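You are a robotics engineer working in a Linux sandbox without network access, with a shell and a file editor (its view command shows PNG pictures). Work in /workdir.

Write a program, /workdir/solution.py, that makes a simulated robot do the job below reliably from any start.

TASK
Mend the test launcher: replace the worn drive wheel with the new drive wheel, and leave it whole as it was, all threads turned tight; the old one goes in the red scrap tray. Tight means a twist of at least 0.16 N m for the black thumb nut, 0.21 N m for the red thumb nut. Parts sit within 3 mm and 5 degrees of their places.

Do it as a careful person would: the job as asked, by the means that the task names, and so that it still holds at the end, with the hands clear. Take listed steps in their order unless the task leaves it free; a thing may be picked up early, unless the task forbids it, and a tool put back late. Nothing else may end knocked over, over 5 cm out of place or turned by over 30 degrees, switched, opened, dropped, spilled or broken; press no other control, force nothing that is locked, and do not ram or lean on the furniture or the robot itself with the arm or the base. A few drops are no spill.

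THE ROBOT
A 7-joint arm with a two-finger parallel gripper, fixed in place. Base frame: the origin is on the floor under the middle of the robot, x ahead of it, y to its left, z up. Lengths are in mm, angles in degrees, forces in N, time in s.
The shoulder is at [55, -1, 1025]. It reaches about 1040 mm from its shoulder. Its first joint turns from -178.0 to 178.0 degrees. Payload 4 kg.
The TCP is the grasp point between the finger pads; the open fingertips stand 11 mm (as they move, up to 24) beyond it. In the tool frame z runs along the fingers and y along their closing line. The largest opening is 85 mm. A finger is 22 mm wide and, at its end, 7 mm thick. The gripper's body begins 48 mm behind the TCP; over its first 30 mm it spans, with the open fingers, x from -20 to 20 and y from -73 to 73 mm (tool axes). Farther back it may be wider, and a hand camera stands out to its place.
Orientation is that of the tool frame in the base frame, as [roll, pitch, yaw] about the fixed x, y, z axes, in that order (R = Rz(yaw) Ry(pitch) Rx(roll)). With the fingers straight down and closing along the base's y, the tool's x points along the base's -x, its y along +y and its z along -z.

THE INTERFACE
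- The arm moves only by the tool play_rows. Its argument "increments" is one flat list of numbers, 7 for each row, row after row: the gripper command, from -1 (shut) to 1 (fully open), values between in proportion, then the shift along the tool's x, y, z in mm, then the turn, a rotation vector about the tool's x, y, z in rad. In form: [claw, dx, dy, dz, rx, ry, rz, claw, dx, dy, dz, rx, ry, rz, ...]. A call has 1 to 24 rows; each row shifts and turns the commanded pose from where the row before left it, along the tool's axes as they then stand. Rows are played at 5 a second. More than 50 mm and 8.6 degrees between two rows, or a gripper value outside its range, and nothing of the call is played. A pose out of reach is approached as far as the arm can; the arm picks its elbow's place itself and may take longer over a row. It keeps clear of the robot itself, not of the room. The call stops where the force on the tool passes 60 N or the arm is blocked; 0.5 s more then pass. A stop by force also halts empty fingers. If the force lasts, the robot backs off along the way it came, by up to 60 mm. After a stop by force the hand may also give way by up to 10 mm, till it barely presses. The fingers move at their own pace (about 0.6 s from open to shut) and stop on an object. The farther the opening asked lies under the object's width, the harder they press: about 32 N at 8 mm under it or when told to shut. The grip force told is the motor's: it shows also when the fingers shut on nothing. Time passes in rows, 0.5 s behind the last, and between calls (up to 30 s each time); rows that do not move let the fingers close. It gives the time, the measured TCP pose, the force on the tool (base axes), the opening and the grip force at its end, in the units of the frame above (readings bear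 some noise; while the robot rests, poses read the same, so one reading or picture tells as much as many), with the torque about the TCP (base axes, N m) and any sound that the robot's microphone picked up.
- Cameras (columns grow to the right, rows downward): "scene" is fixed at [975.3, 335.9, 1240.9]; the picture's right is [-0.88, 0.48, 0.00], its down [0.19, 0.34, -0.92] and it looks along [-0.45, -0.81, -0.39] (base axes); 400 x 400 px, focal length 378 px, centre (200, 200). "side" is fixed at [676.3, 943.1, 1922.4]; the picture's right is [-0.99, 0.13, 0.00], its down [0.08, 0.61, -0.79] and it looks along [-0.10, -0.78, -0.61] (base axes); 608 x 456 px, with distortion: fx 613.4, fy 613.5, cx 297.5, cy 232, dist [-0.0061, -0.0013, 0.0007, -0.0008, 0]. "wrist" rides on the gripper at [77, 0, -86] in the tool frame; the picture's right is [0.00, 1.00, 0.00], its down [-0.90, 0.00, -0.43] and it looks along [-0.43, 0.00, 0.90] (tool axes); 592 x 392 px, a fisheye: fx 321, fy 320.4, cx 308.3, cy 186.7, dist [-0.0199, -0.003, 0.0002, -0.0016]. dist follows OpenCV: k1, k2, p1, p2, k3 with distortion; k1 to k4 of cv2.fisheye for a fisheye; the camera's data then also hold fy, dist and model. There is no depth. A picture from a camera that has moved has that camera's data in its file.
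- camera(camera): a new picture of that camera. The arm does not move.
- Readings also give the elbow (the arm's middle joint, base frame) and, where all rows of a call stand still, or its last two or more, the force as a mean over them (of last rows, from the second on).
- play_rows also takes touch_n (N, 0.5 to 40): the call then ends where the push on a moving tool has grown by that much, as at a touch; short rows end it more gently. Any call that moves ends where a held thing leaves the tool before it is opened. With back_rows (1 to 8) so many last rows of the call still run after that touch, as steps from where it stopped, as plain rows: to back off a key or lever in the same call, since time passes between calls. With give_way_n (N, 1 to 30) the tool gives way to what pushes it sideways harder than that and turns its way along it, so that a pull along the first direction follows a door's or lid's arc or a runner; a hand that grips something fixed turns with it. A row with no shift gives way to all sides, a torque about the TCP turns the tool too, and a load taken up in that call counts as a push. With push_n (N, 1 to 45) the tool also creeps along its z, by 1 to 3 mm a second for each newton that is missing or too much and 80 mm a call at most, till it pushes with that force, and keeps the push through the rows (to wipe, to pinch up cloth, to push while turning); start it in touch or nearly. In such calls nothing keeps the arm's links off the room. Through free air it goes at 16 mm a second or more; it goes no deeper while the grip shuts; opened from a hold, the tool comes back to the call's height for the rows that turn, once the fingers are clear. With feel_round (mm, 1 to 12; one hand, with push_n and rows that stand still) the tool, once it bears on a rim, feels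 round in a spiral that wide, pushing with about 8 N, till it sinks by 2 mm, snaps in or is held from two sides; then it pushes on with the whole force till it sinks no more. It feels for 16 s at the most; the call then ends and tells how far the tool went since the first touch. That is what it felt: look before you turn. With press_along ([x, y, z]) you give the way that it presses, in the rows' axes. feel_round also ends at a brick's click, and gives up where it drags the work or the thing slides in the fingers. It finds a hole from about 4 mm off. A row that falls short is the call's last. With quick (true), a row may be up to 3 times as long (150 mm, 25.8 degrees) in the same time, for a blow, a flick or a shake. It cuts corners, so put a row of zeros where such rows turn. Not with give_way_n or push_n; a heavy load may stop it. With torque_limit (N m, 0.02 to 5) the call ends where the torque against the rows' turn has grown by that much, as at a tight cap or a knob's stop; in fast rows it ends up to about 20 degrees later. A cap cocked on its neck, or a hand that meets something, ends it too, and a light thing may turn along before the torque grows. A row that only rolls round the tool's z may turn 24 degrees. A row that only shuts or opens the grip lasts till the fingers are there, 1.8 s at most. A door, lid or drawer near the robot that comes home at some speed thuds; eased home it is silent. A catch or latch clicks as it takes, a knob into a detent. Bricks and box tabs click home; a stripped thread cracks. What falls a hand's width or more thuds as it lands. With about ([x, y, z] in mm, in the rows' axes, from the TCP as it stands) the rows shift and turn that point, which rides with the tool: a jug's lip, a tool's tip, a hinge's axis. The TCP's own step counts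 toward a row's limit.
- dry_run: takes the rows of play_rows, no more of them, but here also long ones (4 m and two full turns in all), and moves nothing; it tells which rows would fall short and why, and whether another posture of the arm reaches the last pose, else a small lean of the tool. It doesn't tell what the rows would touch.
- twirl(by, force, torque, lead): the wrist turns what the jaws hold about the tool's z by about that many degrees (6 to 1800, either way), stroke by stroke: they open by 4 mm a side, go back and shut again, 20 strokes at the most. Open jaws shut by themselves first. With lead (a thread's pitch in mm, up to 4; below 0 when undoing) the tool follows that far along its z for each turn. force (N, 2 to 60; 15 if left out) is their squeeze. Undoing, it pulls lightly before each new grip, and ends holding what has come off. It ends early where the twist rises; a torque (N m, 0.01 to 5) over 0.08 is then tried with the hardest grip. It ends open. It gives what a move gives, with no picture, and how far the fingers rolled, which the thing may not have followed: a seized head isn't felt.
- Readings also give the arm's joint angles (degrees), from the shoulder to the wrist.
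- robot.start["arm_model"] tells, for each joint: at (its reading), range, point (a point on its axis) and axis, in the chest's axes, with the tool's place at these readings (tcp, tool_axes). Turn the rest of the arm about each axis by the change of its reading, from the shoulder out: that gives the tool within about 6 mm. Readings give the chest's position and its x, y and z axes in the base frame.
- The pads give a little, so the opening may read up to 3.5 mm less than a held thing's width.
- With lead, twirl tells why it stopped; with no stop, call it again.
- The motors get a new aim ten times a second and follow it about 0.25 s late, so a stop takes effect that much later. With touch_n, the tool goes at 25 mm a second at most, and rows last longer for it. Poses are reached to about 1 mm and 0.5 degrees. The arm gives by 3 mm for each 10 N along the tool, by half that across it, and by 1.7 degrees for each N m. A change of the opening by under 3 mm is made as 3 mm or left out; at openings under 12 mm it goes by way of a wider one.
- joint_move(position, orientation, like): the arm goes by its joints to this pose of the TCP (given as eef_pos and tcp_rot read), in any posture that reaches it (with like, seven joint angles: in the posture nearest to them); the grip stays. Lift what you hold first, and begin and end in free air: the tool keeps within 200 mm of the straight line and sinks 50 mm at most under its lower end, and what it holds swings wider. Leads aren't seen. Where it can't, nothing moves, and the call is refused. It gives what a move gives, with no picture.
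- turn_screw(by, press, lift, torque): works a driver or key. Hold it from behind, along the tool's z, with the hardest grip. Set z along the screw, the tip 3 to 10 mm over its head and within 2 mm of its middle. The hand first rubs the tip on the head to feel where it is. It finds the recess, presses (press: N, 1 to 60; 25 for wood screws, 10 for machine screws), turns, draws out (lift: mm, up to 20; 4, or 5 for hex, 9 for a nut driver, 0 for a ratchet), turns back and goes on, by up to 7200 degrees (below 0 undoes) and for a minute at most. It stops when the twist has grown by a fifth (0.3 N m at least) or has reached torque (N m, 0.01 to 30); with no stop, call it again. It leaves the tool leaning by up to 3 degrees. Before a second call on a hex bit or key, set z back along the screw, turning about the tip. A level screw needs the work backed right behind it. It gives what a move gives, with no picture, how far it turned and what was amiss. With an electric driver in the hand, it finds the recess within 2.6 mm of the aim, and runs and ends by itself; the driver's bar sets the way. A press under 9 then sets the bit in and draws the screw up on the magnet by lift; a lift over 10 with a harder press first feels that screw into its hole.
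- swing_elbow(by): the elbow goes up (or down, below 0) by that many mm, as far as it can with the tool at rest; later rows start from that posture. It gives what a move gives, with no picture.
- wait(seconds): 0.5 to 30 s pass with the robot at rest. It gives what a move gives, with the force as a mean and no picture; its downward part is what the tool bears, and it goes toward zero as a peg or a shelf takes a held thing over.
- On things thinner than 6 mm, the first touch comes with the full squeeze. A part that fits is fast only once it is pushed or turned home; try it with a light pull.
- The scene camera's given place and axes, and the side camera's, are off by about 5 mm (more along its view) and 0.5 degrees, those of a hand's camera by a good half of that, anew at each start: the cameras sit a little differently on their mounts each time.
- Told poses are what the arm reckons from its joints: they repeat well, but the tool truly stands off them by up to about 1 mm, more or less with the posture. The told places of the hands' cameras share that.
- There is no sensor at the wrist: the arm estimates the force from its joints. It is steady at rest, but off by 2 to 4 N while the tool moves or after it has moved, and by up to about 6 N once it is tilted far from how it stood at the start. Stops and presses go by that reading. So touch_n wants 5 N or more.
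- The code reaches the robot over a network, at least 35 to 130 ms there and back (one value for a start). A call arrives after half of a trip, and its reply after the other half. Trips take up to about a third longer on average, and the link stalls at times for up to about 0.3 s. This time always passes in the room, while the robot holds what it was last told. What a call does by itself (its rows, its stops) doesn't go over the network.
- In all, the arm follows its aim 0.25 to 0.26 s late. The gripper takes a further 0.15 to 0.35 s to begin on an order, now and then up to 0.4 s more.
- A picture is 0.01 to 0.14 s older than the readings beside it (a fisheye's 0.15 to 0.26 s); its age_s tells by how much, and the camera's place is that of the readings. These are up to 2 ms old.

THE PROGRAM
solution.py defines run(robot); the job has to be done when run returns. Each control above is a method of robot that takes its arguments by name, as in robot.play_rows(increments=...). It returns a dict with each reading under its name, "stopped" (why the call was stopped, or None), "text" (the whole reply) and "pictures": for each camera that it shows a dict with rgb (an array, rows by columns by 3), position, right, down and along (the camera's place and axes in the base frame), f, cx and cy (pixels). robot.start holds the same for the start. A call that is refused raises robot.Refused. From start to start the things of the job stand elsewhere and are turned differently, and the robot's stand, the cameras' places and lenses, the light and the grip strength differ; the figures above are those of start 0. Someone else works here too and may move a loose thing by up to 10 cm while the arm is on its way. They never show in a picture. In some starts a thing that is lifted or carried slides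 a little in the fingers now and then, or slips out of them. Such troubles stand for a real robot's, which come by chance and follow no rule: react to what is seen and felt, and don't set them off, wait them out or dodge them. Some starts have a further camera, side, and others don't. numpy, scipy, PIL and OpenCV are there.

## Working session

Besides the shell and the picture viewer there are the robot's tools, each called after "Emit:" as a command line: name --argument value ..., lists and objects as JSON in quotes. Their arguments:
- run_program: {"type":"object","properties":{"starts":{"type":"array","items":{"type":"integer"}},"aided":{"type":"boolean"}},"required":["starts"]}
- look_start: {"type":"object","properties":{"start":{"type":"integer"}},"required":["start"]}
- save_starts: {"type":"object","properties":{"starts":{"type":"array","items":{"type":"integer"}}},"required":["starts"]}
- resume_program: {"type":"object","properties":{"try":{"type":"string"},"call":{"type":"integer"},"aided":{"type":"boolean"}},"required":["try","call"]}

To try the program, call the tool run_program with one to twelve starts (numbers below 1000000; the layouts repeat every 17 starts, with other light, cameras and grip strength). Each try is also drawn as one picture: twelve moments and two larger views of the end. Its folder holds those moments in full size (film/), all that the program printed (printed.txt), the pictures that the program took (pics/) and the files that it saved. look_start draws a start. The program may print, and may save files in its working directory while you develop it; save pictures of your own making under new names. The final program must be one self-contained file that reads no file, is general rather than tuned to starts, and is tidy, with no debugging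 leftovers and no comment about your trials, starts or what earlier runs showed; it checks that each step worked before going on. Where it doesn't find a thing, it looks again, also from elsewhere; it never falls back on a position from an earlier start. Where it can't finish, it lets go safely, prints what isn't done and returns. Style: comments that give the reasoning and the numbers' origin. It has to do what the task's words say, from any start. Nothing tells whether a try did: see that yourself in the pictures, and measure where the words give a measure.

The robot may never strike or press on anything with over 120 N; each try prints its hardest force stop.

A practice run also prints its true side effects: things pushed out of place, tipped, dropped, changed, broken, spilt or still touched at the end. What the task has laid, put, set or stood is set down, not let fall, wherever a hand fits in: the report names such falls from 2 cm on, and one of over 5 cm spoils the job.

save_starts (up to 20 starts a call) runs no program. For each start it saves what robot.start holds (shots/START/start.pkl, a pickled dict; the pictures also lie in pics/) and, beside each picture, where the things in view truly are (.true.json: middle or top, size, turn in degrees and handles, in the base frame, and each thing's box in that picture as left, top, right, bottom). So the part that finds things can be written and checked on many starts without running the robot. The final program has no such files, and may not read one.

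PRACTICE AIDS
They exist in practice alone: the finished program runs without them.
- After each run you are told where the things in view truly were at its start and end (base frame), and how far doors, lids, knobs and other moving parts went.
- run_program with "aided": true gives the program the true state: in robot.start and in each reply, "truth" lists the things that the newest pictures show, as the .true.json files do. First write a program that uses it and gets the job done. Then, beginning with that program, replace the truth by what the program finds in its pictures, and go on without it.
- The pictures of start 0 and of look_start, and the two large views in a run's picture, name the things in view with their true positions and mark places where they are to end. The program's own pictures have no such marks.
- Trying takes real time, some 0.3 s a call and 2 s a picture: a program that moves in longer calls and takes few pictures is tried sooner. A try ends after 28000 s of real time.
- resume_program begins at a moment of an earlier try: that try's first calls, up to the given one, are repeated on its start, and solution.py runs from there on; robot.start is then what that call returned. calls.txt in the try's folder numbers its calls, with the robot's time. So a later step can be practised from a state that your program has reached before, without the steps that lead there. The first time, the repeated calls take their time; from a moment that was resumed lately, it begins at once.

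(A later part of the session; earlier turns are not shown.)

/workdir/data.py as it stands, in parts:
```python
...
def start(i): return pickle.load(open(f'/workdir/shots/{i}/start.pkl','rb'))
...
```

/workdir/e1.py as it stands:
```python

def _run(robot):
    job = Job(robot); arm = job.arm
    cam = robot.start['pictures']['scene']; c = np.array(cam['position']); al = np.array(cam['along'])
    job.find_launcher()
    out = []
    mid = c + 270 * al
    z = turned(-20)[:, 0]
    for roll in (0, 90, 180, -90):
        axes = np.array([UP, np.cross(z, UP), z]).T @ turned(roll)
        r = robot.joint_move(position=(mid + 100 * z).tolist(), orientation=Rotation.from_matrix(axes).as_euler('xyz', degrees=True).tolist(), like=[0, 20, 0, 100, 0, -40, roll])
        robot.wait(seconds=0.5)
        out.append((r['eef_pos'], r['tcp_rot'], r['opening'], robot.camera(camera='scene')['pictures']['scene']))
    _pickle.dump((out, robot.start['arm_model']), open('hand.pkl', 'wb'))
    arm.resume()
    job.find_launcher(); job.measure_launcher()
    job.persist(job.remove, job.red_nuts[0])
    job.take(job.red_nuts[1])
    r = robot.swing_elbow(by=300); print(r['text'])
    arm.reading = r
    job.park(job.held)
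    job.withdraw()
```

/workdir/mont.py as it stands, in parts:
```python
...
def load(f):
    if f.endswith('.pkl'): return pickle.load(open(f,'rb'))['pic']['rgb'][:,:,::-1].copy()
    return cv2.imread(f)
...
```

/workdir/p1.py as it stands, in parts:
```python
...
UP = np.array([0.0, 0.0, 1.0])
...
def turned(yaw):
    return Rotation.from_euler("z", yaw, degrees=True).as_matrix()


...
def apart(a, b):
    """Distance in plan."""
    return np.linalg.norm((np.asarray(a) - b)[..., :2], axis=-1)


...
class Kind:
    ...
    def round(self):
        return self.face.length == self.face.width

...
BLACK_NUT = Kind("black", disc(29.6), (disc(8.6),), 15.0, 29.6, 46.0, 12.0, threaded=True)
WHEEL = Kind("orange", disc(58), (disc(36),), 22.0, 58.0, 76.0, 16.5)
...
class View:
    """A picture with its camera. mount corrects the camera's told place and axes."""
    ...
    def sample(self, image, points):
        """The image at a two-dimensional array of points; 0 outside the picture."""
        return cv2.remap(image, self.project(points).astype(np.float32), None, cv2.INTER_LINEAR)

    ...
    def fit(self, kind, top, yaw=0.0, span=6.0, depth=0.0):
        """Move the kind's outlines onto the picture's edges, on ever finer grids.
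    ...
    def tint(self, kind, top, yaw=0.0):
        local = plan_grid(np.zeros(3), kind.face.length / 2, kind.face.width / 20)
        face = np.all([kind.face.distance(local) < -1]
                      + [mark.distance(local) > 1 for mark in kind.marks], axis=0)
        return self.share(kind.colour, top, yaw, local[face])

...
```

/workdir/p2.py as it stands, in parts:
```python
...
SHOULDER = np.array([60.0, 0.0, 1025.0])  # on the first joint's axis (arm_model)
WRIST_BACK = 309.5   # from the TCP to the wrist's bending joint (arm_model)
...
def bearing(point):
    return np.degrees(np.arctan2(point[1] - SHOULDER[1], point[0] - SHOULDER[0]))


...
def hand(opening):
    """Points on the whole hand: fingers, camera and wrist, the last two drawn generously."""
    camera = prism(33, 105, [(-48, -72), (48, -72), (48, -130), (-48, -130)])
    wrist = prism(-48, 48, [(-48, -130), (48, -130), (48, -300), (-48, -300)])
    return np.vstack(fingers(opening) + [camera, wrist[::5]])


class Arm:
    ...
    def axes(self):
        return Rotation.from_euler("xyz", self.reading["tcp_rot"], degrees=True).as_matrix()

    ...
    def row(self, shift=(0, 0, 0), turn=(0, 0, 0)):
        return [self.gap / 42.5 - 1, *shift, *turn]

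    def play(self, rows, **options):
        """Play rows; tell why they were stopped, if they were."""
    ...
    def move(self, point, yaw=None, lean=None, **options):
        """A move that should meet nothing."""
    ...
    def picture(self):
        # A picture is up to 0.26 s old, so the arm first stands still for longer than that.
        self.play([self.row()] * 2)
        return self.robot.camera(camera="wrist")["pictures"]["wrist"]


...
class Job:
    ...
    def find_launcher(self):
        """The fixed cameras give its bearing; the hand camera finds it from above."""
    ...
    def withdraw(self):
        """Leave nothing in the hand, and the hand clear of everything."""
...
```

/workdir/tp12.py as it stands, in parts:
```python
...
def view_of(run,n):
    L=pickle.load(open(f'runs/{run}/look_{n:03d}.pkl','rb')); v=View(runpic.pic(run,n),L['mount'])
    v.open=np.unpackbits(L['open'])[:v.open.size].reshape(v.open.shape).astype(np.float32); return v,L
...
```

Emit:
run_program --starts '[108]'

```text
start 108: the program crashed; ended at 32 s after 10 calls; force stops 0; side effects: none; picture: runs/016_start108/film.png
truly, at the start (base frame, mm): wheel guard middle [452.0, -311.0, 860.0], turned -135.0 degrees; drive wheel middle [481.0, -282.0, 814.0], turned -135.0 degrees; drive wheel middle [231.0, -505.0, 751.0], turned -148.0 degrees; black thumb nut middle [481.0, -282.0, 833.0], turned -135.0 degrees; red thumb nut middle [523.0, -241.0, 863.0], turned -135.0 degrees; black thumb nut middle [423.0, -340.0, 833.0], turned -135.0 degrees; red thumb nut middle [382.0, -382.0, 863.0], turned -135.0 degrees; worn drive wheel middle [423.0, -340.0, 814.0], turned -135.0 degrees; red scrap tray top [587.0, -106.0, 743.0], turned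 -135.0 degrees; leaflet middle [669.0, -467.0, 873.0], turned -145.0 degrees; scrap tray middle [587.0, -106.0, 755.0], turned -135.0 degrees
truly, at the end (base frame, mm): wheel guard middle [452.0, -311.0, 860.0], turned -135.0 degrees; drive wheel middle [481.0, -282.0, 814.0], turned -135.0 degrees; drive wheel middle [231.0, -505.0, 751.0], turned -148.0 degrees; red thumb nut middle [523.0, -241.0, 863.0], turned -135.0 degrees; red thumb nut middle [382.0, -382.0, 863.0], turned -135.0 degrees; worn drive wheel middle [423.0, -340.0, 814.0], turned -135.0 degrees; red scrap tray top [587.0, -106.0, 743.0], turned -135.0 degrees; used frame middle [794.0, 136.0, 757.0], turned -150.0 degrees; used cork middle [724.0, 44.0, 753.0], turned 15.0 degrees; used frame middle [749.0, 50.0, 757.0], turned 15.0 degrees; used cork middle [817.0, 149.0, 753.0], turned -150.0 degrees
Traceback (most recent call last):
  File "solution.py", line 1231, in run
    _run(_Spy(robot))
    ~~~~^^^^^^^^^^^^^
  File "solution.py", line 1242, in _run
    r = robot.joint_move(position=(mid + 100 * z).tolist(), orientation=Rotation.from_matrix(axes).as_euler('xyz', degrees=True).tolist(), like=[0, 20, 0, 100, 0, -40, roll])
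  File "solution.py", line 1201, in g
    r = f(**kw)
Refused: it found no way there; nothing moved
```

```bash
cd /workdir && sed -i 's/for roll in (0, 90, 180, -90)/for roll in (0, 90, 180)/' e1.py && cat p1.py p2.py dev.py e1.py > solution.py
```

```text
(no output)
```

Emit:
run_program --starts '[108]'

```text
start 108: the program crashed; ended at 32 s after 10 calls; force stops 0; side effects: none; picture: runs/017_start108/film.png
truly, at the start (base frame, mm): wheel guard middle [452.0, -311.0, 860.0], turned -135.0 degrees; drive wheel middle [481.0, -282.0, 814.0], turned -135.0 degrees; drive wheel middle [231.0, -505.0, 751.0], turned -148.0 degrees; black thumb nut middle [481.0, -282.0, 833.0], turned -135.0 degrees; red thumb nut middle [523.0, -241.0, 863.0], turned -135.0 degrees; black thumb nut middle [423.0, -340.0, 833.0], turned -135.0 degrees; red thumb nut middle [382.0, -382.0, 863.0], turned -135.0 degrees; worn drive wheel middle [423.0, -340.0, 814.0], turned -135.0 degrees; red scrap tray top [587.0, -106.0, 743.0], turned -135.0 degrees; leaflet middle [669.0, -467.0, 873.0], turned -145.0 degrees; scrap tray middle [587.0, -106.0, 755.0], turned -135.0 degrees
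truly, at the end (base frame, mm): wheel guard middle [452.0, -311.0, 860.0], turned -135.0 degrees; drive wheel middle [481.0, -282.0, 814.0], turned -135.0 degrees; drive wheel middle [231.0, -505.0, 751.0], turned -148.0 degrees; red thumb nut middle [523.0, -241.0, 863.0], turned -135.0 degrees; red thumb nut middle [382.0, -382.0, 863.0], turned -135.0 degrees; worn drive wheel middle [423.0, -340.0, 814.0], turned -135.0 degrees; red scrap tray top [587.0, -106.0, 743.0], turned -135.0 degrees; used frame middle [794.0, 136.0, 757.0], turned -150.0 degrees; used cork middle [724.0, 44.0, 753.0], turned 15.0 degrees; used frame middle [749.0, 50.0, 757.0], turned 15.0 degrees; used cork middle [817.0, 149.0, 753.0], turned -150.0 degrees
Traceback (most recent call last):
  File "solution.py", line 1231, in run
    _run(_Spy(robot))
    ~~~~^^^^^^^^^^^^^
  File "solution.py", line 1242, in _run
    r = robot.joint_move(position=(mid + 100 * z).tolist(), orientation=Rotation.from_matrix(axes).as_euler('xyz', degrees=True).tolist(), like=[0, 20, 0, 100, 0, -40, roll])
  File "solution.py", line 1201, in g
    r = f(**kw)
Refused: it found no way there; nothing moved
```

```bash
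cd /workdir && cut -c1-220 runs/017_start108/log.txt; python3 -c "
import pickle
s=pickle.load(open('shots/1/start.pkl','rb')); print(s['arm_model']); print(s.keys())"
```

```text
1 t9 _run>find_launcher>swing_to joint_move {'position': [392.7109108891143, -222.0438014792032, 1110.0]} p [392.3, -222.1, 1110.0] r [-180, -40, -34] F [-1, 0, 0] T -0.1 el [1, 90, 1432] j [-60, -14, -19, 119, -15, 35, 
2 t10 _run>find_launcher>look 2  p [392.4, -222.2, 1109.9] r [-180, -40, -34] F [-1, 0, 0] T -0.09 el [1, 90, 1432] j [-60, -14, -19, 119, -15, 35, 16] op 85.1  
3 camera _run>find_launcher>look
   ## fit 3 find_launcher yellow 228 from [ 447.69 -310.42  866.  ] d [ 4.44  0.6  -7.37] dyaw 2.7 e 0.61 c 0.94
4 t19 _run joint_move {'position': [580.7232620785908, 225.5389856674331, 1088.799]} p [581.0, 225.8, 1088.5] r [-73, -90, -127] F [-2, -2, 1] T 0.25 el [277, 158, 1349] j [37, 40, -26, 114, -71, -98, 32] op 85.1  
5 t20 _run wait {'seconds': 0.5} p [581.1, 225.6, 1088.6] r [-76, -90, -124] F [-2, -2, 1] T 0.24 el [277, 157, 1349] j [37, 40, -26, 114, -71, -98, 32] op 85.1  
6 camera _run
7 t31 _run joint_move {'position': [580.7232620785908, 225.5389856674331, 1088.799]} p [580.6, 226.0, 1088.3] r [-90, 0, -110] F [-2, -1, -1] T 0.16 el [85, 295, 1324] j [87, 44, 47, 115, 94, 54, 114] op 85.1  
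8 t32 _run wait {'seconds': 0.5} p [580.8, 225.7, 1088.3] r [-90, 0, -110] F [-2, -1, -1] T 0.17 el [85, 295, 1324] j [86, 44, 47, 115, 94, 54, 114] op 85.1  
9 camera _run
{'at': [-12.0, 7.48, 26.03, 78.3, -3.32, 94.96, -142.46], 'range': [[-175.0, 175.0], [-126.0, 126.0], [-175.0, 175.0], [2.0, 145.0], [-175.0, 175.0], [-117.0, 117.0], [-175.0, 175.0]], 'point': [[60.0, 0.0, -128.4], [58.9, -5.3, 0.0], [84.3, -17.2, 208.6], [115.0, -17.9, 416.8], [283.6, -139.4, 434.5], [367.3, -203.6, 443.6], [367.5, -203.4, 276.2]], 'axis': [[0.0, 0.0, 1.0], [0.2079, 0.9781, 0.0], [-0.1273, 0.0271, -0.9915], [0.6124, 0.7885, -0.0571], [-0.7898, 0.6072, -0.0865], [0.6094, 0.7928, 0.0005], [-0.0003, -0.0004, 1.0]], 'slides': [False, False, False, False, False, False, False], 'tcp': [367.5, -203.3, 134.1], 'tool_axes': [[-1.0, 0.0002, -0.0003], [0.0002, 1.0, 0.0004], [0.0003, 0.0004, -1.0]]}
dict_keys(['stopped', 'text', 'time_s', 'eef_pos', 'tcp_rot', 'force', 'wrist_torque', 'opening', 'finger_force', 'joint angles', 'elbow', 'chest position', 'chest axes', 'pictures', 'arm_model'])
```

```bash
cd /workdir && sed -i 's/for roll in (0, 90, 180)/for roll in (90, 0)/' e1.py && cat p1.py p2.py dev.py e1.py > solution.py
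```

```text
(no output)
```

Emit:
run_program --starts '[108]'

```text
start 108: the program ran to its end; ended at 326 s after 130 calls; force stops 0; side effects: none; picture: runs/018_start108/film.png
truly, at the start (base frame, mm): wheel guard middle [452.0, -311.0, 860.0], turned -135.0 degrees; drive wheel middle [481.0, -282.0, 814.0], turned -135.0 degrees; drive wheel middle [231.0, -505.0, 751.0], turned -148.0 degrees; black thumb nut middle [481.0, -282.0, 833.0], turned -135.0 degrees; red thumb nut middle [523.0, -241.0, 863.0], turned -135.0 degrees; black thumb nut middle [423.0, -340.0, 833.0], turned -135.0 degrees; red thumb nut middle [382.0, -382.0, 863.0], turned -135.0 degrees; worn drive wheel middle [423.0, -340.0, 814.0], turned -135.0 degrees; red scrap tray top [587.0, -106.0, 743.0], turned -135.0 degrees; leaflet middle [669.0, -467.0, 873.0], turned -145.0 degrees; scrap tray middle [587.0, -106.0, 755.0], turned -135.0 degrees
truly, at the end (base frame, mm): wheel guard middle [452.0, -311.0, 860.0], turned -135.0 degrees; drive wheel middle [481.0, -282.0, 814.0], turned -135.0 degrees; drive wheel middle [231.0, -505.0, 751.0], turned -148.0 degrees; black thumb nut middle [481.0, -282.0, 833.0], turned -135.0 degrees; red thumb nut middle [629.0, -231.0, 747.0], turned 175.0 degrees; black thumb nut middle [423.0, -340.0, 833.0], turned -135.0 degrees; red thumb nut middle [273.0, -379.0, 747.0], turned 162.0 degrees; worn drive wheel middle [423.0, -340.0, 814.0], turned -135.0 degrees; red scrap tray top [587.0, -106.0, 743.0], turned -135.0 degrees
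time_s: 311.9
eef_pos: [382.9, -381.3, 903.7]
tcp_rot: [-179.7, 0.0, 45.3]
force: [1.4, -0.3, -1.2]
wrist_torque: [0.13, 0.17, 0.01]
opening: 29.2
finger_force: 43.8
joint angles: [-63.4, 35.6, -22.1, 87.1, 14.6, 60.4, 83.0]
elbow: [164.0, -220.0, 1368.0]
out of reach, approached as far as the arm can: row 1
chest position: [0.0, 0.1, 1024.8]
chest axes: [[1.0, 0.0, 0.0], [0.0, 1.0, 0.0], [0.0, 0.0, 1.0]]
```

```bash
cd /workdir && grep -E "^[0-9]+ t" runs/018_start108/log.txt | sed -E 's/ F \[.*\] T \S+//; s/\{.*\}//' | awk '{ if (NR%4==0 || NR>88) print}' | sed -E 's/^([0-9]+) t[0-9]+ \S*>(\w+) /\1 \2 /' | cut -c1-150 | head -50; cat > tp13.py <<'EOF'
from tp12 import *
out,model=pickle.load(open('runs/018_start108/hand.pkl','rb')); ims=[]
for p,r,op,pic in out:
    v=View(pic); A=Rotation.from_euler('xyz',r,degrees=True).as_matrix(); p=np.array(p)
    # resample onto the tool plane that faces the camera
    k=0 if abs(A[:,0]@v.axes[:,2])<abs(A[:,1]@v.axes[:,2]) else 1
    z,w=np.meshgrid(np.arange(-260,40,1/3),np.arange(-110,130,1/3))
    im=v.sample((255*(pic['rgb']/255)**0.6).astype(np.uint8),p+z[...,None]*A[:,2]+w[...,None]*A[:,k]).copy()
    for zz in range(-250,40,25): cv2.line(im,(3*(zz+260),0),(3*(zz+260),12),(255,255,0)); cv2.putText(im,str(zz),(3*(zz+260)-15,26),0,0.4,(255,255,0))
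    for ww in range(-100,130,25): cv2.line(im,(0,3*(ww+110)),(900,3*(ww+110)),(255,255,0) if ww else (255,0,0)); cv2.putText(im,'xy'[k]+str(ww),(0,3*(ww+110)-2),0,0.4,(255,255,0))
    for q in hand(op): cv2.circle(im,(int(3*(q[2]+260)),int(3*(q[k]+110))),1,(0,255,0),-1)
    print(k,(v.origin-p)@A); ims.append(im)
cv2.imwrite('v/m.png',np.hstack(ims)[:,:,::-1])
EOF
python3 tp13.py
```

```text
5 t20 _run wait  p [581.1, 225.6, 1088.6] r [-90, 0, -110] el [86, 295, 1324] j [86, 44, 46, 115, 94, 54, 114] op 85.1  
11 look 2  p [393.0, -222.2, 1109.8] r [180, -40, -34] el [0, 88, 1432] j [-59, -14, -18, 120, -15, 35, 16] op 85.1  
17 look_from 1  p [308.6, -407.8, 1046.5] r [180, -25, -45] el [75, -59, 1441] j [-70, 8, -7, 103, -9, 45, 23] op 85.1  
22 look_from 6  p [429.3, -288.1, 1046.4] r [-180, -25, -45] el [91, -39, 1443] j [-46, 7, -12, 105, 8, 44, -16] op 85.1  
27 touch 2  p [522.9, -239.2, 918.1] r [180, 0, -45] el [256, -149, 1366] j [-36, 36, -14, 82, 9, 64, -25] op 0.0  
31 measure_launcher 3  p [524.3, -239.9, 915.5] r [180, 0, -27] el [254, -158, 1363] j [-38, 37, -18, 81, 12, 64, -9] op 84.9  
37 measure_launcher 24  p [524.2, -239.5, 915.8] r [-180, 0, 56] el [235, -211, 1344] j [-49, 41, -39, 81, 26, 67, 63] op 84.9  
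42 look 2  p [383.3, -381.6, 915.6] r [180, 0, 40] el [135, -243, 1360] j [-71, 38, -36, 86, 24, 64, 71] op 84.9  
48 measure_launcher 13  p [383.1, -381.8, 915.9] r [-180, 0, -50] el [177, -200, 1376] j [-58, 34, -14, 86, 8, 61, -7] op 84.9  
53 lower 1  p [524.7, -240.1, 908.8] r [-180, 0, -122] el [280, -110, 1366] j [-25, 36, 4, 82, -3, 62, -93] op 46.0  
57 lower 7  p [523.2, -240.5, 882.0] r [-180, 0, -122] el [289, -114, 1359] j [-25, 37, 4, 85, -3, 58, -92] op 46.0  
61 centre 1  p [524.0, -240.7, 882.7] r [-180, 0, -122] el [289, -114, 1359] j [-25, 37, 4, 85, -3, 58, -92] op 46.0  
65 stroke 18  p [523.9, -240.5, 885.3] r [-180, 0, -123] el [386, 25, 1290] j [6, 50, 64, 86, -46, 73, -59] op 41.6  
69 stroke 18  p [525.0, -240.2, 888.6] r [180, 0, -122] el [384, 24, 1292] j [6, 50, 64, 85, -46, 74, -59] op 41.6  
73 stroke 18  p [523.2, -240.4, 892.3] r [180, 0, -122] el [384, 25, 1293] j [6, 50, 64, 85, -46, 74, -59] op 42.1  
77 unscrew 7  p [524.0, -241.1, 902.7] r [180, 0, 68] el [220, -311, 1259] j [-61, 57, -73, 82, 54, 80, 56] op 29.7  
81 travel 3  p [630.1, -230.2, 817.2] r [180, 0, 75] el [325, -289, 1177] j [-46, 70, -67, 64, 61, 80, 65] op 29.7  
86 feel_down 12  p [629.1, -230.1, 768.9] r [180, 0, 75] el [331, -297, 1150] j [-46, 73, -65, 66, 64, 76, 63] op 29.7 stopped in row 11: the force on
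90 travel 6  p [382.2, -382.8, 928.3] r [180, 0, -145] el [145, -225, 1370] j [-68, 35, -30, 85, 18, 65, -110] op 85.1  
94 centre 1  p [381.6, -381.7, 908.3] r [180, 0, -145] el [149, -230, 1365] j [-67, 36, -28, 87, 19, 62, -110] op 46.0  
98 centre 1  p [382.9, -381.7, 882.6] r [180, 0, -145] el [154, -242, 1356] j [-67, 38, -29, 89, 20, 58, -112] op 46.0  
102 jaws 1  p [382.5, -381.5, 882.4] r [180, 0, -145] el [154, -242, 1356] j [-67, 38, -29, 89, 20, 58, -112] op 29.7  
103 stroke 18  p [382.8, -380.9, 883.9] r [180, 0, -145] el [340, -100, 1323] j [-18, 44, 56, 91, -39, 67, -62] op 42.1  
104 stroke 18  p [382.7, -381.3, 884.2] r [180, 0, -145] el [340, -99, 1323] j [-18, 44, 56, 91, -39, 67, -62] op 41.6  
105 stroke 18  p [382.1, -381.5, 885.0] r [180, 0, -145] el [339, -100, 1323] j [-18, 44, 56, 91, -39, 67, -62] op 41.6  
106 stroke 18  p [382.6, -381.2, 885.5] r [180, 0, -145] el [340, -99, 1323] j [-18, 44, 56, 91, -39, 67, -62] op 41.6  
107 stroke 18  p [382.6, -381.2, 887.1] r [180, 0, -145] el [340, -98, 1324] j [-18, 44, 56, 91, -39, 67, -62] op 41.6  
108 stroke 18  p [383.4, -381.5, 888.0] r [180, 0, -145] el [340, -97, 1324] j [-18, 44, 56, 90, -39, 67, -63] op 42.1  
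109 stroke 18  p [382.6, -380.8, 888.3] r [180, 0, -145] el [339, -98, 1324] j [-18, 44, 56, 91, -39, 67, -62] op 41.6  
110 stroke 18  p [382.9, -381.7, 890.0] r [180, 0, -145] el [339, -98, 1324] j [-18, 44, 57, 90, -39, 68, -62] op 42.3  
111 stroke 18  p [383.2, -381.4, 890.7] r [180, 0, -145] el [339, -97, 1324] j [-18, 44, 57, 90, -39, 68, -63] op 41.6  
112 stroke 18  p [382.9, -382.0, 891.5] r [180, 0, -145] el [339, -97, 1325] j [-18, 44, 57, 90, -39, 68, -63] op 42.1  
113 stroke 18  p [382.8, -381.6, 891.4] r [180, 0, -145] el [339, -97, 1325] j [-18, 44, 57, 90, -39, 68, -62] op 42.1  
114 stroke 18  p [383.0, -381.0, 892.2] r [180, 0, -145] el [340, -96, 1324] j [-17, 44, 57, 90, -39, 68, -62] op 41.6  
115 stroke 9  p [382.0, -382.0, 892.9] r [-180, 0, 45] el [71, -363, 1237] j [-86, 60, -80, 87, 60, 83, 50] op 29.2  
116 jaws 1  p [382.0, -381.8, 892.9] r [-180, 0, 45] el [72, -363, 1238] j [-86, 60, -80, 87, 60, 83, 50] op 29.2  
117 unscrew 7  p [382.8, -380.8, 902.3] r [-180, 0, 45] el [72, -360, 1243] j [-86, 60, -80, 86, 59, 84, 50] op 29.2  
118 take 1  p [382.8, -380.9, 903.9] r [-180, 0, 45] el [72, -359, 1244] j [-86, 60, -80, 86, 58, 84, 50] op 29.2  
119 t312 _run swing_elbow  p [382.9, -381.3, 903.7] r [-180, 0, 45] el [164, -220, 1368] j [-63, 36, -22, 87, 15, 60, 83] op 29.2  
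120 travel 1  p [382.7, -380.9, 914.9] r [-180, 0, 45] el [161, -216, 1371] j [-64, 35, -22, 86, 14, 62, 83] op 29.2  
121 travel 4  p [273.4, -380.4, 915.6] r [-180, 0, 60] el [90, -193, 1398] j [-79, 28, -27, 99, 15, 57, 107] op 29.2  
122 travel 3  p [272.2, -380.5, 815.7] r [-180, 0, 60] el [116, -246, 1362] j [-76, 37, -22, 106, 20, 41, 102] op 29.2  
123 look 2  p [272.3, -380.6, 816.1] r [-180, 0, 60] el [116, -246, 1362] j [-76, 37, -22, 106, 20, 41, 102] op 29.2  
125 set_down 1  p [272.8, -379.9, 802.9] r [-180, 0, 60] el [121, -253, 1356] j [-75, 38, -21, 106, 21, 39, 102] op 29.2  
126 set_down 5  p [272.9, -380.1, 780.9] r [-180, 0, 60] el [129, -265, 1344] j [-74, 41, -20, 107, 22, 36, 101] op 29.2  
127 feel_down 12  p [273.4, -380.1, 769.1] r [-180, 0, 60] el [134, -272, 1338] j [-74, 42, -19, 108, 23, 34, 100] op 29.2 stopped in row 10: the forc
128 jaws 1  p [273.4, -380.0, 769.1] r [-180, 0, 60] el [134, -272, 1338] j [-74, 42, -19, 108, 23, 34, 100] op 42.1  
129 jaws 1  p [272.3, -380.2, 769.1] r [-180, 0, 60] el [133, -272, 1338] j [-74, 42, -19, 108, 23, 34, 100] op 52.0  
130 withdraw 9  p [272.2, -379.3, 1059.9] r [180, 0, 60] el [76, -139, 1422] j [-81, 20, -28, 82, 9, 80, 113] op 52.0  
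1 [-245.58738773  -92.94330628 -159.60306013]
0 [  93.9        -246.94813285 -158.30840054]
```

View /workdir/v/m.png

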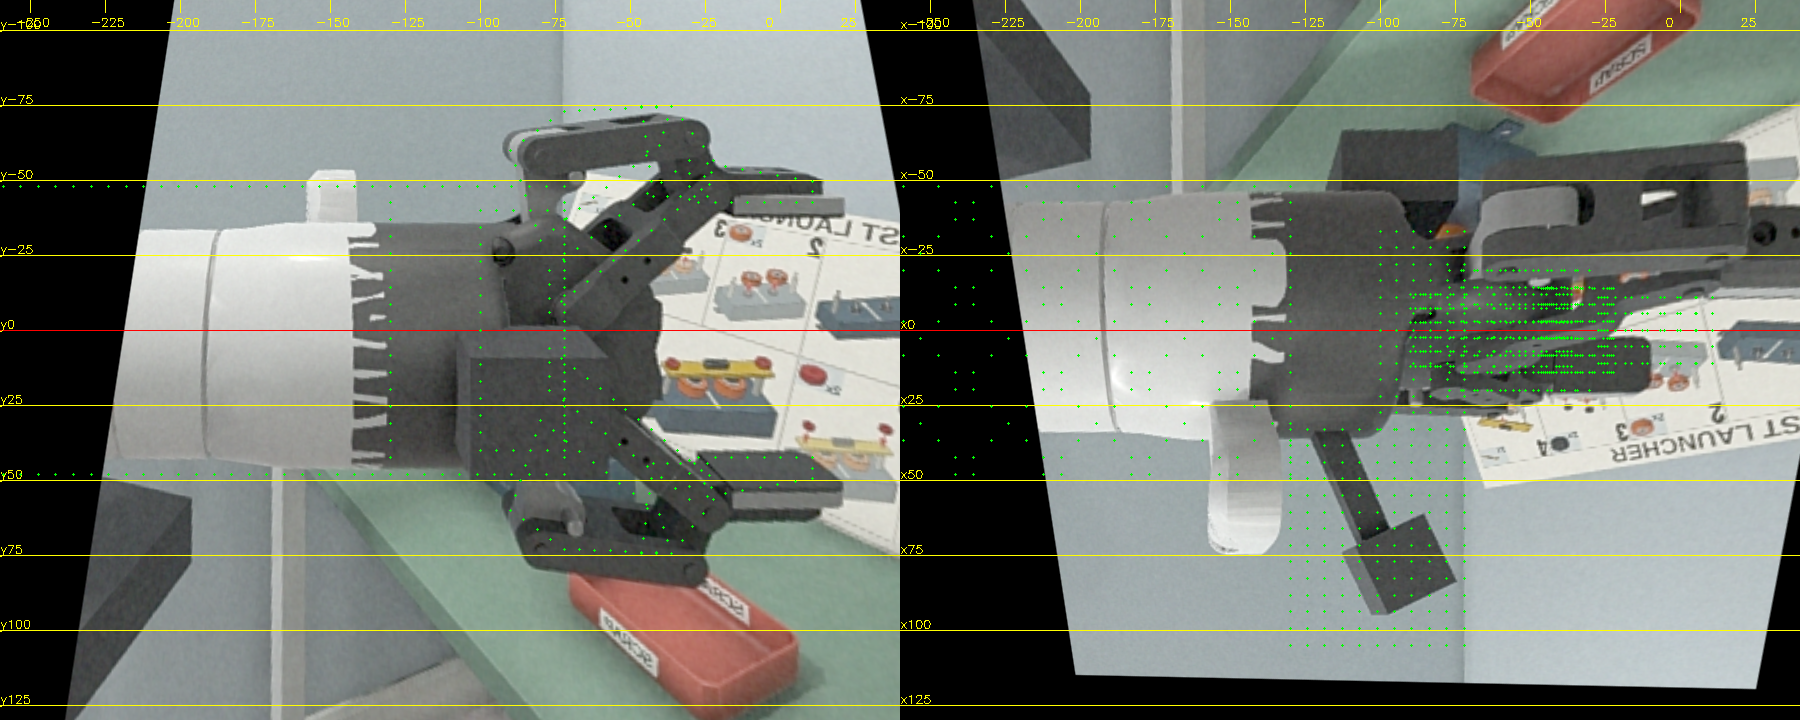

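```bash
cd /workdir
cat > e2.py <<'EOF'

def swivel(arm):
    w = arm.tcp - WRIST_BACK * arm.axes[:, 2] - SHOULDER; w /= np.linalg.norm(w)
    e = np.array(arm.reading['elbow']) - SHOULDER; side = np.cross(UP, w); side /= np.linalg.norm(side)
    return round(float(np.degrees(np.arctan2(e @ side, e @ np.cross(w, side)))))
def _run(robot):
    job = Job(robot); arm = job.arm
    job.find_launcher()
    p = np.array([382., -382., 930.]); b = bearing(p)
    for size, rows in ((190, 8), (190, 16), (142, 6), (142, 12), (95, 4), (95, 8)):
        arm.move(p, b, 0.0); t = arm.reading['time_s']; s0 = swivel(arm); arm.reading = robot.swing_elbow(by=200); out = [s0, swivel(arm), round(arm.reading['time_s'] - t, 1), '|']
        arm.move(p, b - size / 2, 0.0); out.append(swivel(arm)); t = arm.reading['time_s']
        for k in range(3):
            for way in (-1, 1):
                arm.play([arm.row(turn=(0, 0, way * np.radians(size) / rows))] * rows); out.append(swivel(arm))
        print(size, rows, out, 's per half', round((arm.reading['time_s'] - t) / 6, 2))
    arm.move(p, b, 0.0); arm.reading = robot.swing_elbow(by=200)
    job.withdraw()
EOF
cat p1.py p2.py dev.py e2.py > solution.py; grep "twirl {" runs/015_start103/log.txt | cut -c1-150 | head -4
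```

```text
276 t648 fasten>tighten>twirl twirl {'by': 720, 'force': 30, 'torque': 0.4, 'lead': 1.25} p [494.5, -410.6, 849.6] r [-180, 0, -108] F [0, 0, -2] T 0.
277 t660 fasten>tighten>twirl twirl {'by': 90, 'force': 30, 'torque': 0.4, 'lead': 1.25} p [494.6, -410.5, 849.8] r [-180, 0, -109] F [1, 2, -1] T -0.
297 t695 fasten>tighten>twirl twirl {'by': 720, 'force': 30, 'torque': 0.4, 'lead': 1.25} p [552.8, -353.3, 851.5] r [180, 0, -43] F [2, 2, -2] T -0.0
298 t708 fasten>tighten>twirl twirl {'by': 90, 'force': 30, 'torque': 0.4, 'lead': 1.25} p [552.5, -353.3, 851.5] r [-180, 0, -68] F [1, 0, -2] T 0.16
```

Emit:
run_program --starts '[108]'

```text
start 108: the program ran to its end; ended at 155 s after 61 calls; force stops 0; side effects: none; picture: runs/019_start108/film.png
truly, at the start (base frame, mm): wheel guard middle [452.0, -311.0, 860.0], turned -135.0 degrees; drive wheel middle [481.0, -282.0, 814.0], turned -135.0 degrees; drive wheel middle [231.0, -505.0, 751.0], turned -148.0 degrees; black thumb nut middle [481.0, -282.0, 833.0], turned -135.0 degrees; red thumb nut middle [523.0, -241.0, 863.0], turned -135.0 degrees; black thumb nut middle [423.0, -340.0, 833.0], turned -135.0 degrees; red thumb nut middle [382.0, -382.0, 863.0], turned -135.0 degrees; worn drive wheel middle [423.0, -340.0, 814.0], turned -135.0 degrees; red scrap tray top [587.0, -106.0, 743.0], turned -135.0 degrees; leaflet middle [669.0, -467.0, 873.0], turned -145.0 degrees; scrap tray middle [587.0, -106.0, 755.0], turned -135.0 degrees
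truly, at the end (base frame, mm): wheel guard middle [452.0, -311.0, 860.0], turned -135.0 degrees; drive wheel middle [481.0, -282.0, 814.0], turned -135.0 degrees; drive wheel middle [231.0, -505.0, 751.0], turned -148.0 degrees; black thumb nut middle [481.0, -282.0, 833.0], turned -135.0 degrees; red thumb nut middle [523.0, -241.0, 863.0], turned -135.0 degrees; black thumb nut middle [423.0, -340.0, 833.0], turned -135.0 degrees; red thumb nut middle [382.0, -382.0, 863.0], turned -135.0 degrees; worn drive wheel middle [423.0, -340.0, 814.0], turned -135.0 degrees; red scrap tray top [587.0, -106.0, 743.0], turned -135.0 degrees; leaflet middle [669.0, -467.0, 873.0], turned -145.0 degrees
190 8 [-12, -2, 1.4, '|', 13, -57, 44, -57, 43, -57, 43] s per half 3.38
190 16 [24, 11, 1.5, '|', 26, -3, 25, -3, 26, -4, 26] s per half 3.88
142 6 [10, 10, 0.9, '|', 21, -50, 22, -50, 22, -50, 22] s per half 2.6
142 12 [10, 10, 0.8, '|', 22, -1, 22, 0, 21, -1, 22] s per half 3.1
95 4 [10, 10, 0.8, '|', 17, -26, 18, -26, 18, -26, 18] s per half 1.72
95 8 [10, 10, 0.8, '|', 17, 3, 17, 3, 18, 3, 17] s per half 2.15
```

```bash
cd /workdir
cat > tp14.py <<'EOF'
from tp12 import *
import glob
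out={}
for run in sorted(glob.glob('runs/01[45]_start*')):
    for f in sorted(glob.glob(run+'/look_*.pkl'))[10:]:
        n=int(f[-7:-4]); v,L=view_of(run[5:],n)
        rgb=cv2.GaussianBlur(v.picture['rgb'].astype(np.float32)/255,(0,0),0.7)
        g=v.colours['green']>0
        if g.mean()<0.03: print(run,n,'little green'); continue
        med=np.median(rgb[g],0); b=rgb*np.float32([0.81,1,0.865])/med
        th=L['things']; guard_on=any(a=='guard' and t[2]>850 for a,t,y in th)
        def ring(tag,t,rs):
            if apart(t,v.origin)>1.0*(v.origin[2]-t[2]): return
            pts=np.array([t+r*turned(a)[:,0] for r in rs for a in range(0,360,20)])[None]
            if v.sample(v.open,pts).mean()<0.95: return
            c=np.median(v.sample(b,pts)[0],0); out.setdefault(tag,[]).append((c.max(),(c.max()-c.min())/c.max(),(c[2]-c[0])/c.max(),run[14:]+':%d'%n))
        for a,t,y in th:
            if a=='black nut' and (t[2]<770 or not guard_on) and v.tint(BLACK_NUT,t)>0.4: ring('nut',t,(8,11))
            if a in('new wheel','worn wheel') and t[2]<775 and v.fit(WHEEL,t).edges>0.3: ring('hub',t,(11,15))
        if not guard_on:
            for u in (-80,80): ring('deck',L['middle']+turned(L['yaw'])@[u,-40*np.sign(((L['middle']-v.origin)@turned(L['yaw']))[1]),55],(4,8))
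for k,x in out.items():
    a=np.array([y[:3] for y in x]); print(k,len(x))
    for i,nm in enumerate(('value','sat','blue')): print('  ',nm,np.percentile(a[:,i],[0,2,10,50,90,98,100]).round(2))
EOF
python3 tp14.py
```

```text
hub 274
   value [0.74 0.9  0.95 1.25 1.55 2.32 2.97]
   sat [0.   0.01 0.02 0.02 0.07 0.1  0.76]
   blue [-0.76 -0.05 -0.    0.01  0.07  0.1   0.12]
deck 655
   value [0.53 0.58 0.69 0.95 1.11 1.46 2.4 ]
   sat [0.08 0.2  0.22 0.27 0.32 0.34 0.73]
   blue [-0.73 -0.25  0.22  0.27  0.31  0.33  0.37]
nut 418
   value [0.3  0.31 0.36 0.48 0.7  0.89 1.07]
   sat [0.01 0.01 0.02 0.03 0.06 0.08 0.12]
   blue [-0.05 -0.04 -0.03  0.01  0.06  0.08  0.12]
```

```bash
cd /workdir && ls && cat mk.sh rep.sh && wc -l p1.py p2.py dev.py
```

```text
base.py
cam.py
cs.py
data.py
dev.py
e1.py
e2.py
ls_starts.py
mk.sh
mont.py
p1.py
p2.py
pics
rep.sh
runpic.py
runs
shots
solution.py
start0
t1.py
tp.py
tp10.py
tp11.py
tp12.py
tp13.py
tp14.py
tp2.py
tp3.py
tp4.py
tp5.py
tp6.py
tp7.py
tp8.py
tp9.py
v
#!/bin/sh
cat p1.py p2.py dev.py > solution.py; python3 -c "import ast;ast.parse(open('solution.py').read())"
#!/bin/bash
# compact report of runs
for d in runs/$1_start*; do echo "== $d $(grep -E '^[0-9]+ t' $d/log.txt | tail -1 | cut -d' ' -f1,2)"
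grep -E "## above" $d/log.txt | awk '{printf "%s ",$3}'; echo -n '| nut '; grep -E "## nut above" $d/log.txt | awk '{printf "%s ",$4}'; echo -n '| tw '; grep "## twirl" $d/log.txt | awk '{printf "%d ",$(NF-1)}'; echo
grep -E "## fit [0-9]+ (seize|check_lie|scrap|lay_in_tray)" $d/log.txt | python3 -c "
import sys,re
for l in sys.stdin:
    m=re.search(r'fit (\d+) (\w+) (\w+) .* d \[(.*)\] dyaw (\S+) e (\S+) c (\S+)',l); d=[float(x) for x in m[4].split()]
    if float(m[6])<0.33 or float(m[7])<0.7 or (d[0]**2+d[1]**2)**.5>2.5: print('   odd',m[1],m[2],m[3],d,m[5],m[6],m[7])"
grep -E ">>> (Trying|Not)" $d/log.txt | uniq -c
grep -E "^[0-9]+ t" $d/log.txt | grep -E " op [0-9.]+ +[a-zA-Z]" | grep -v -E "the force on the tool changed|the twist at the wrist rose|it sank" | cut -c1-260
done
  339 p1.py
  845 p2.py
   47 dev.py
 1231 total
```

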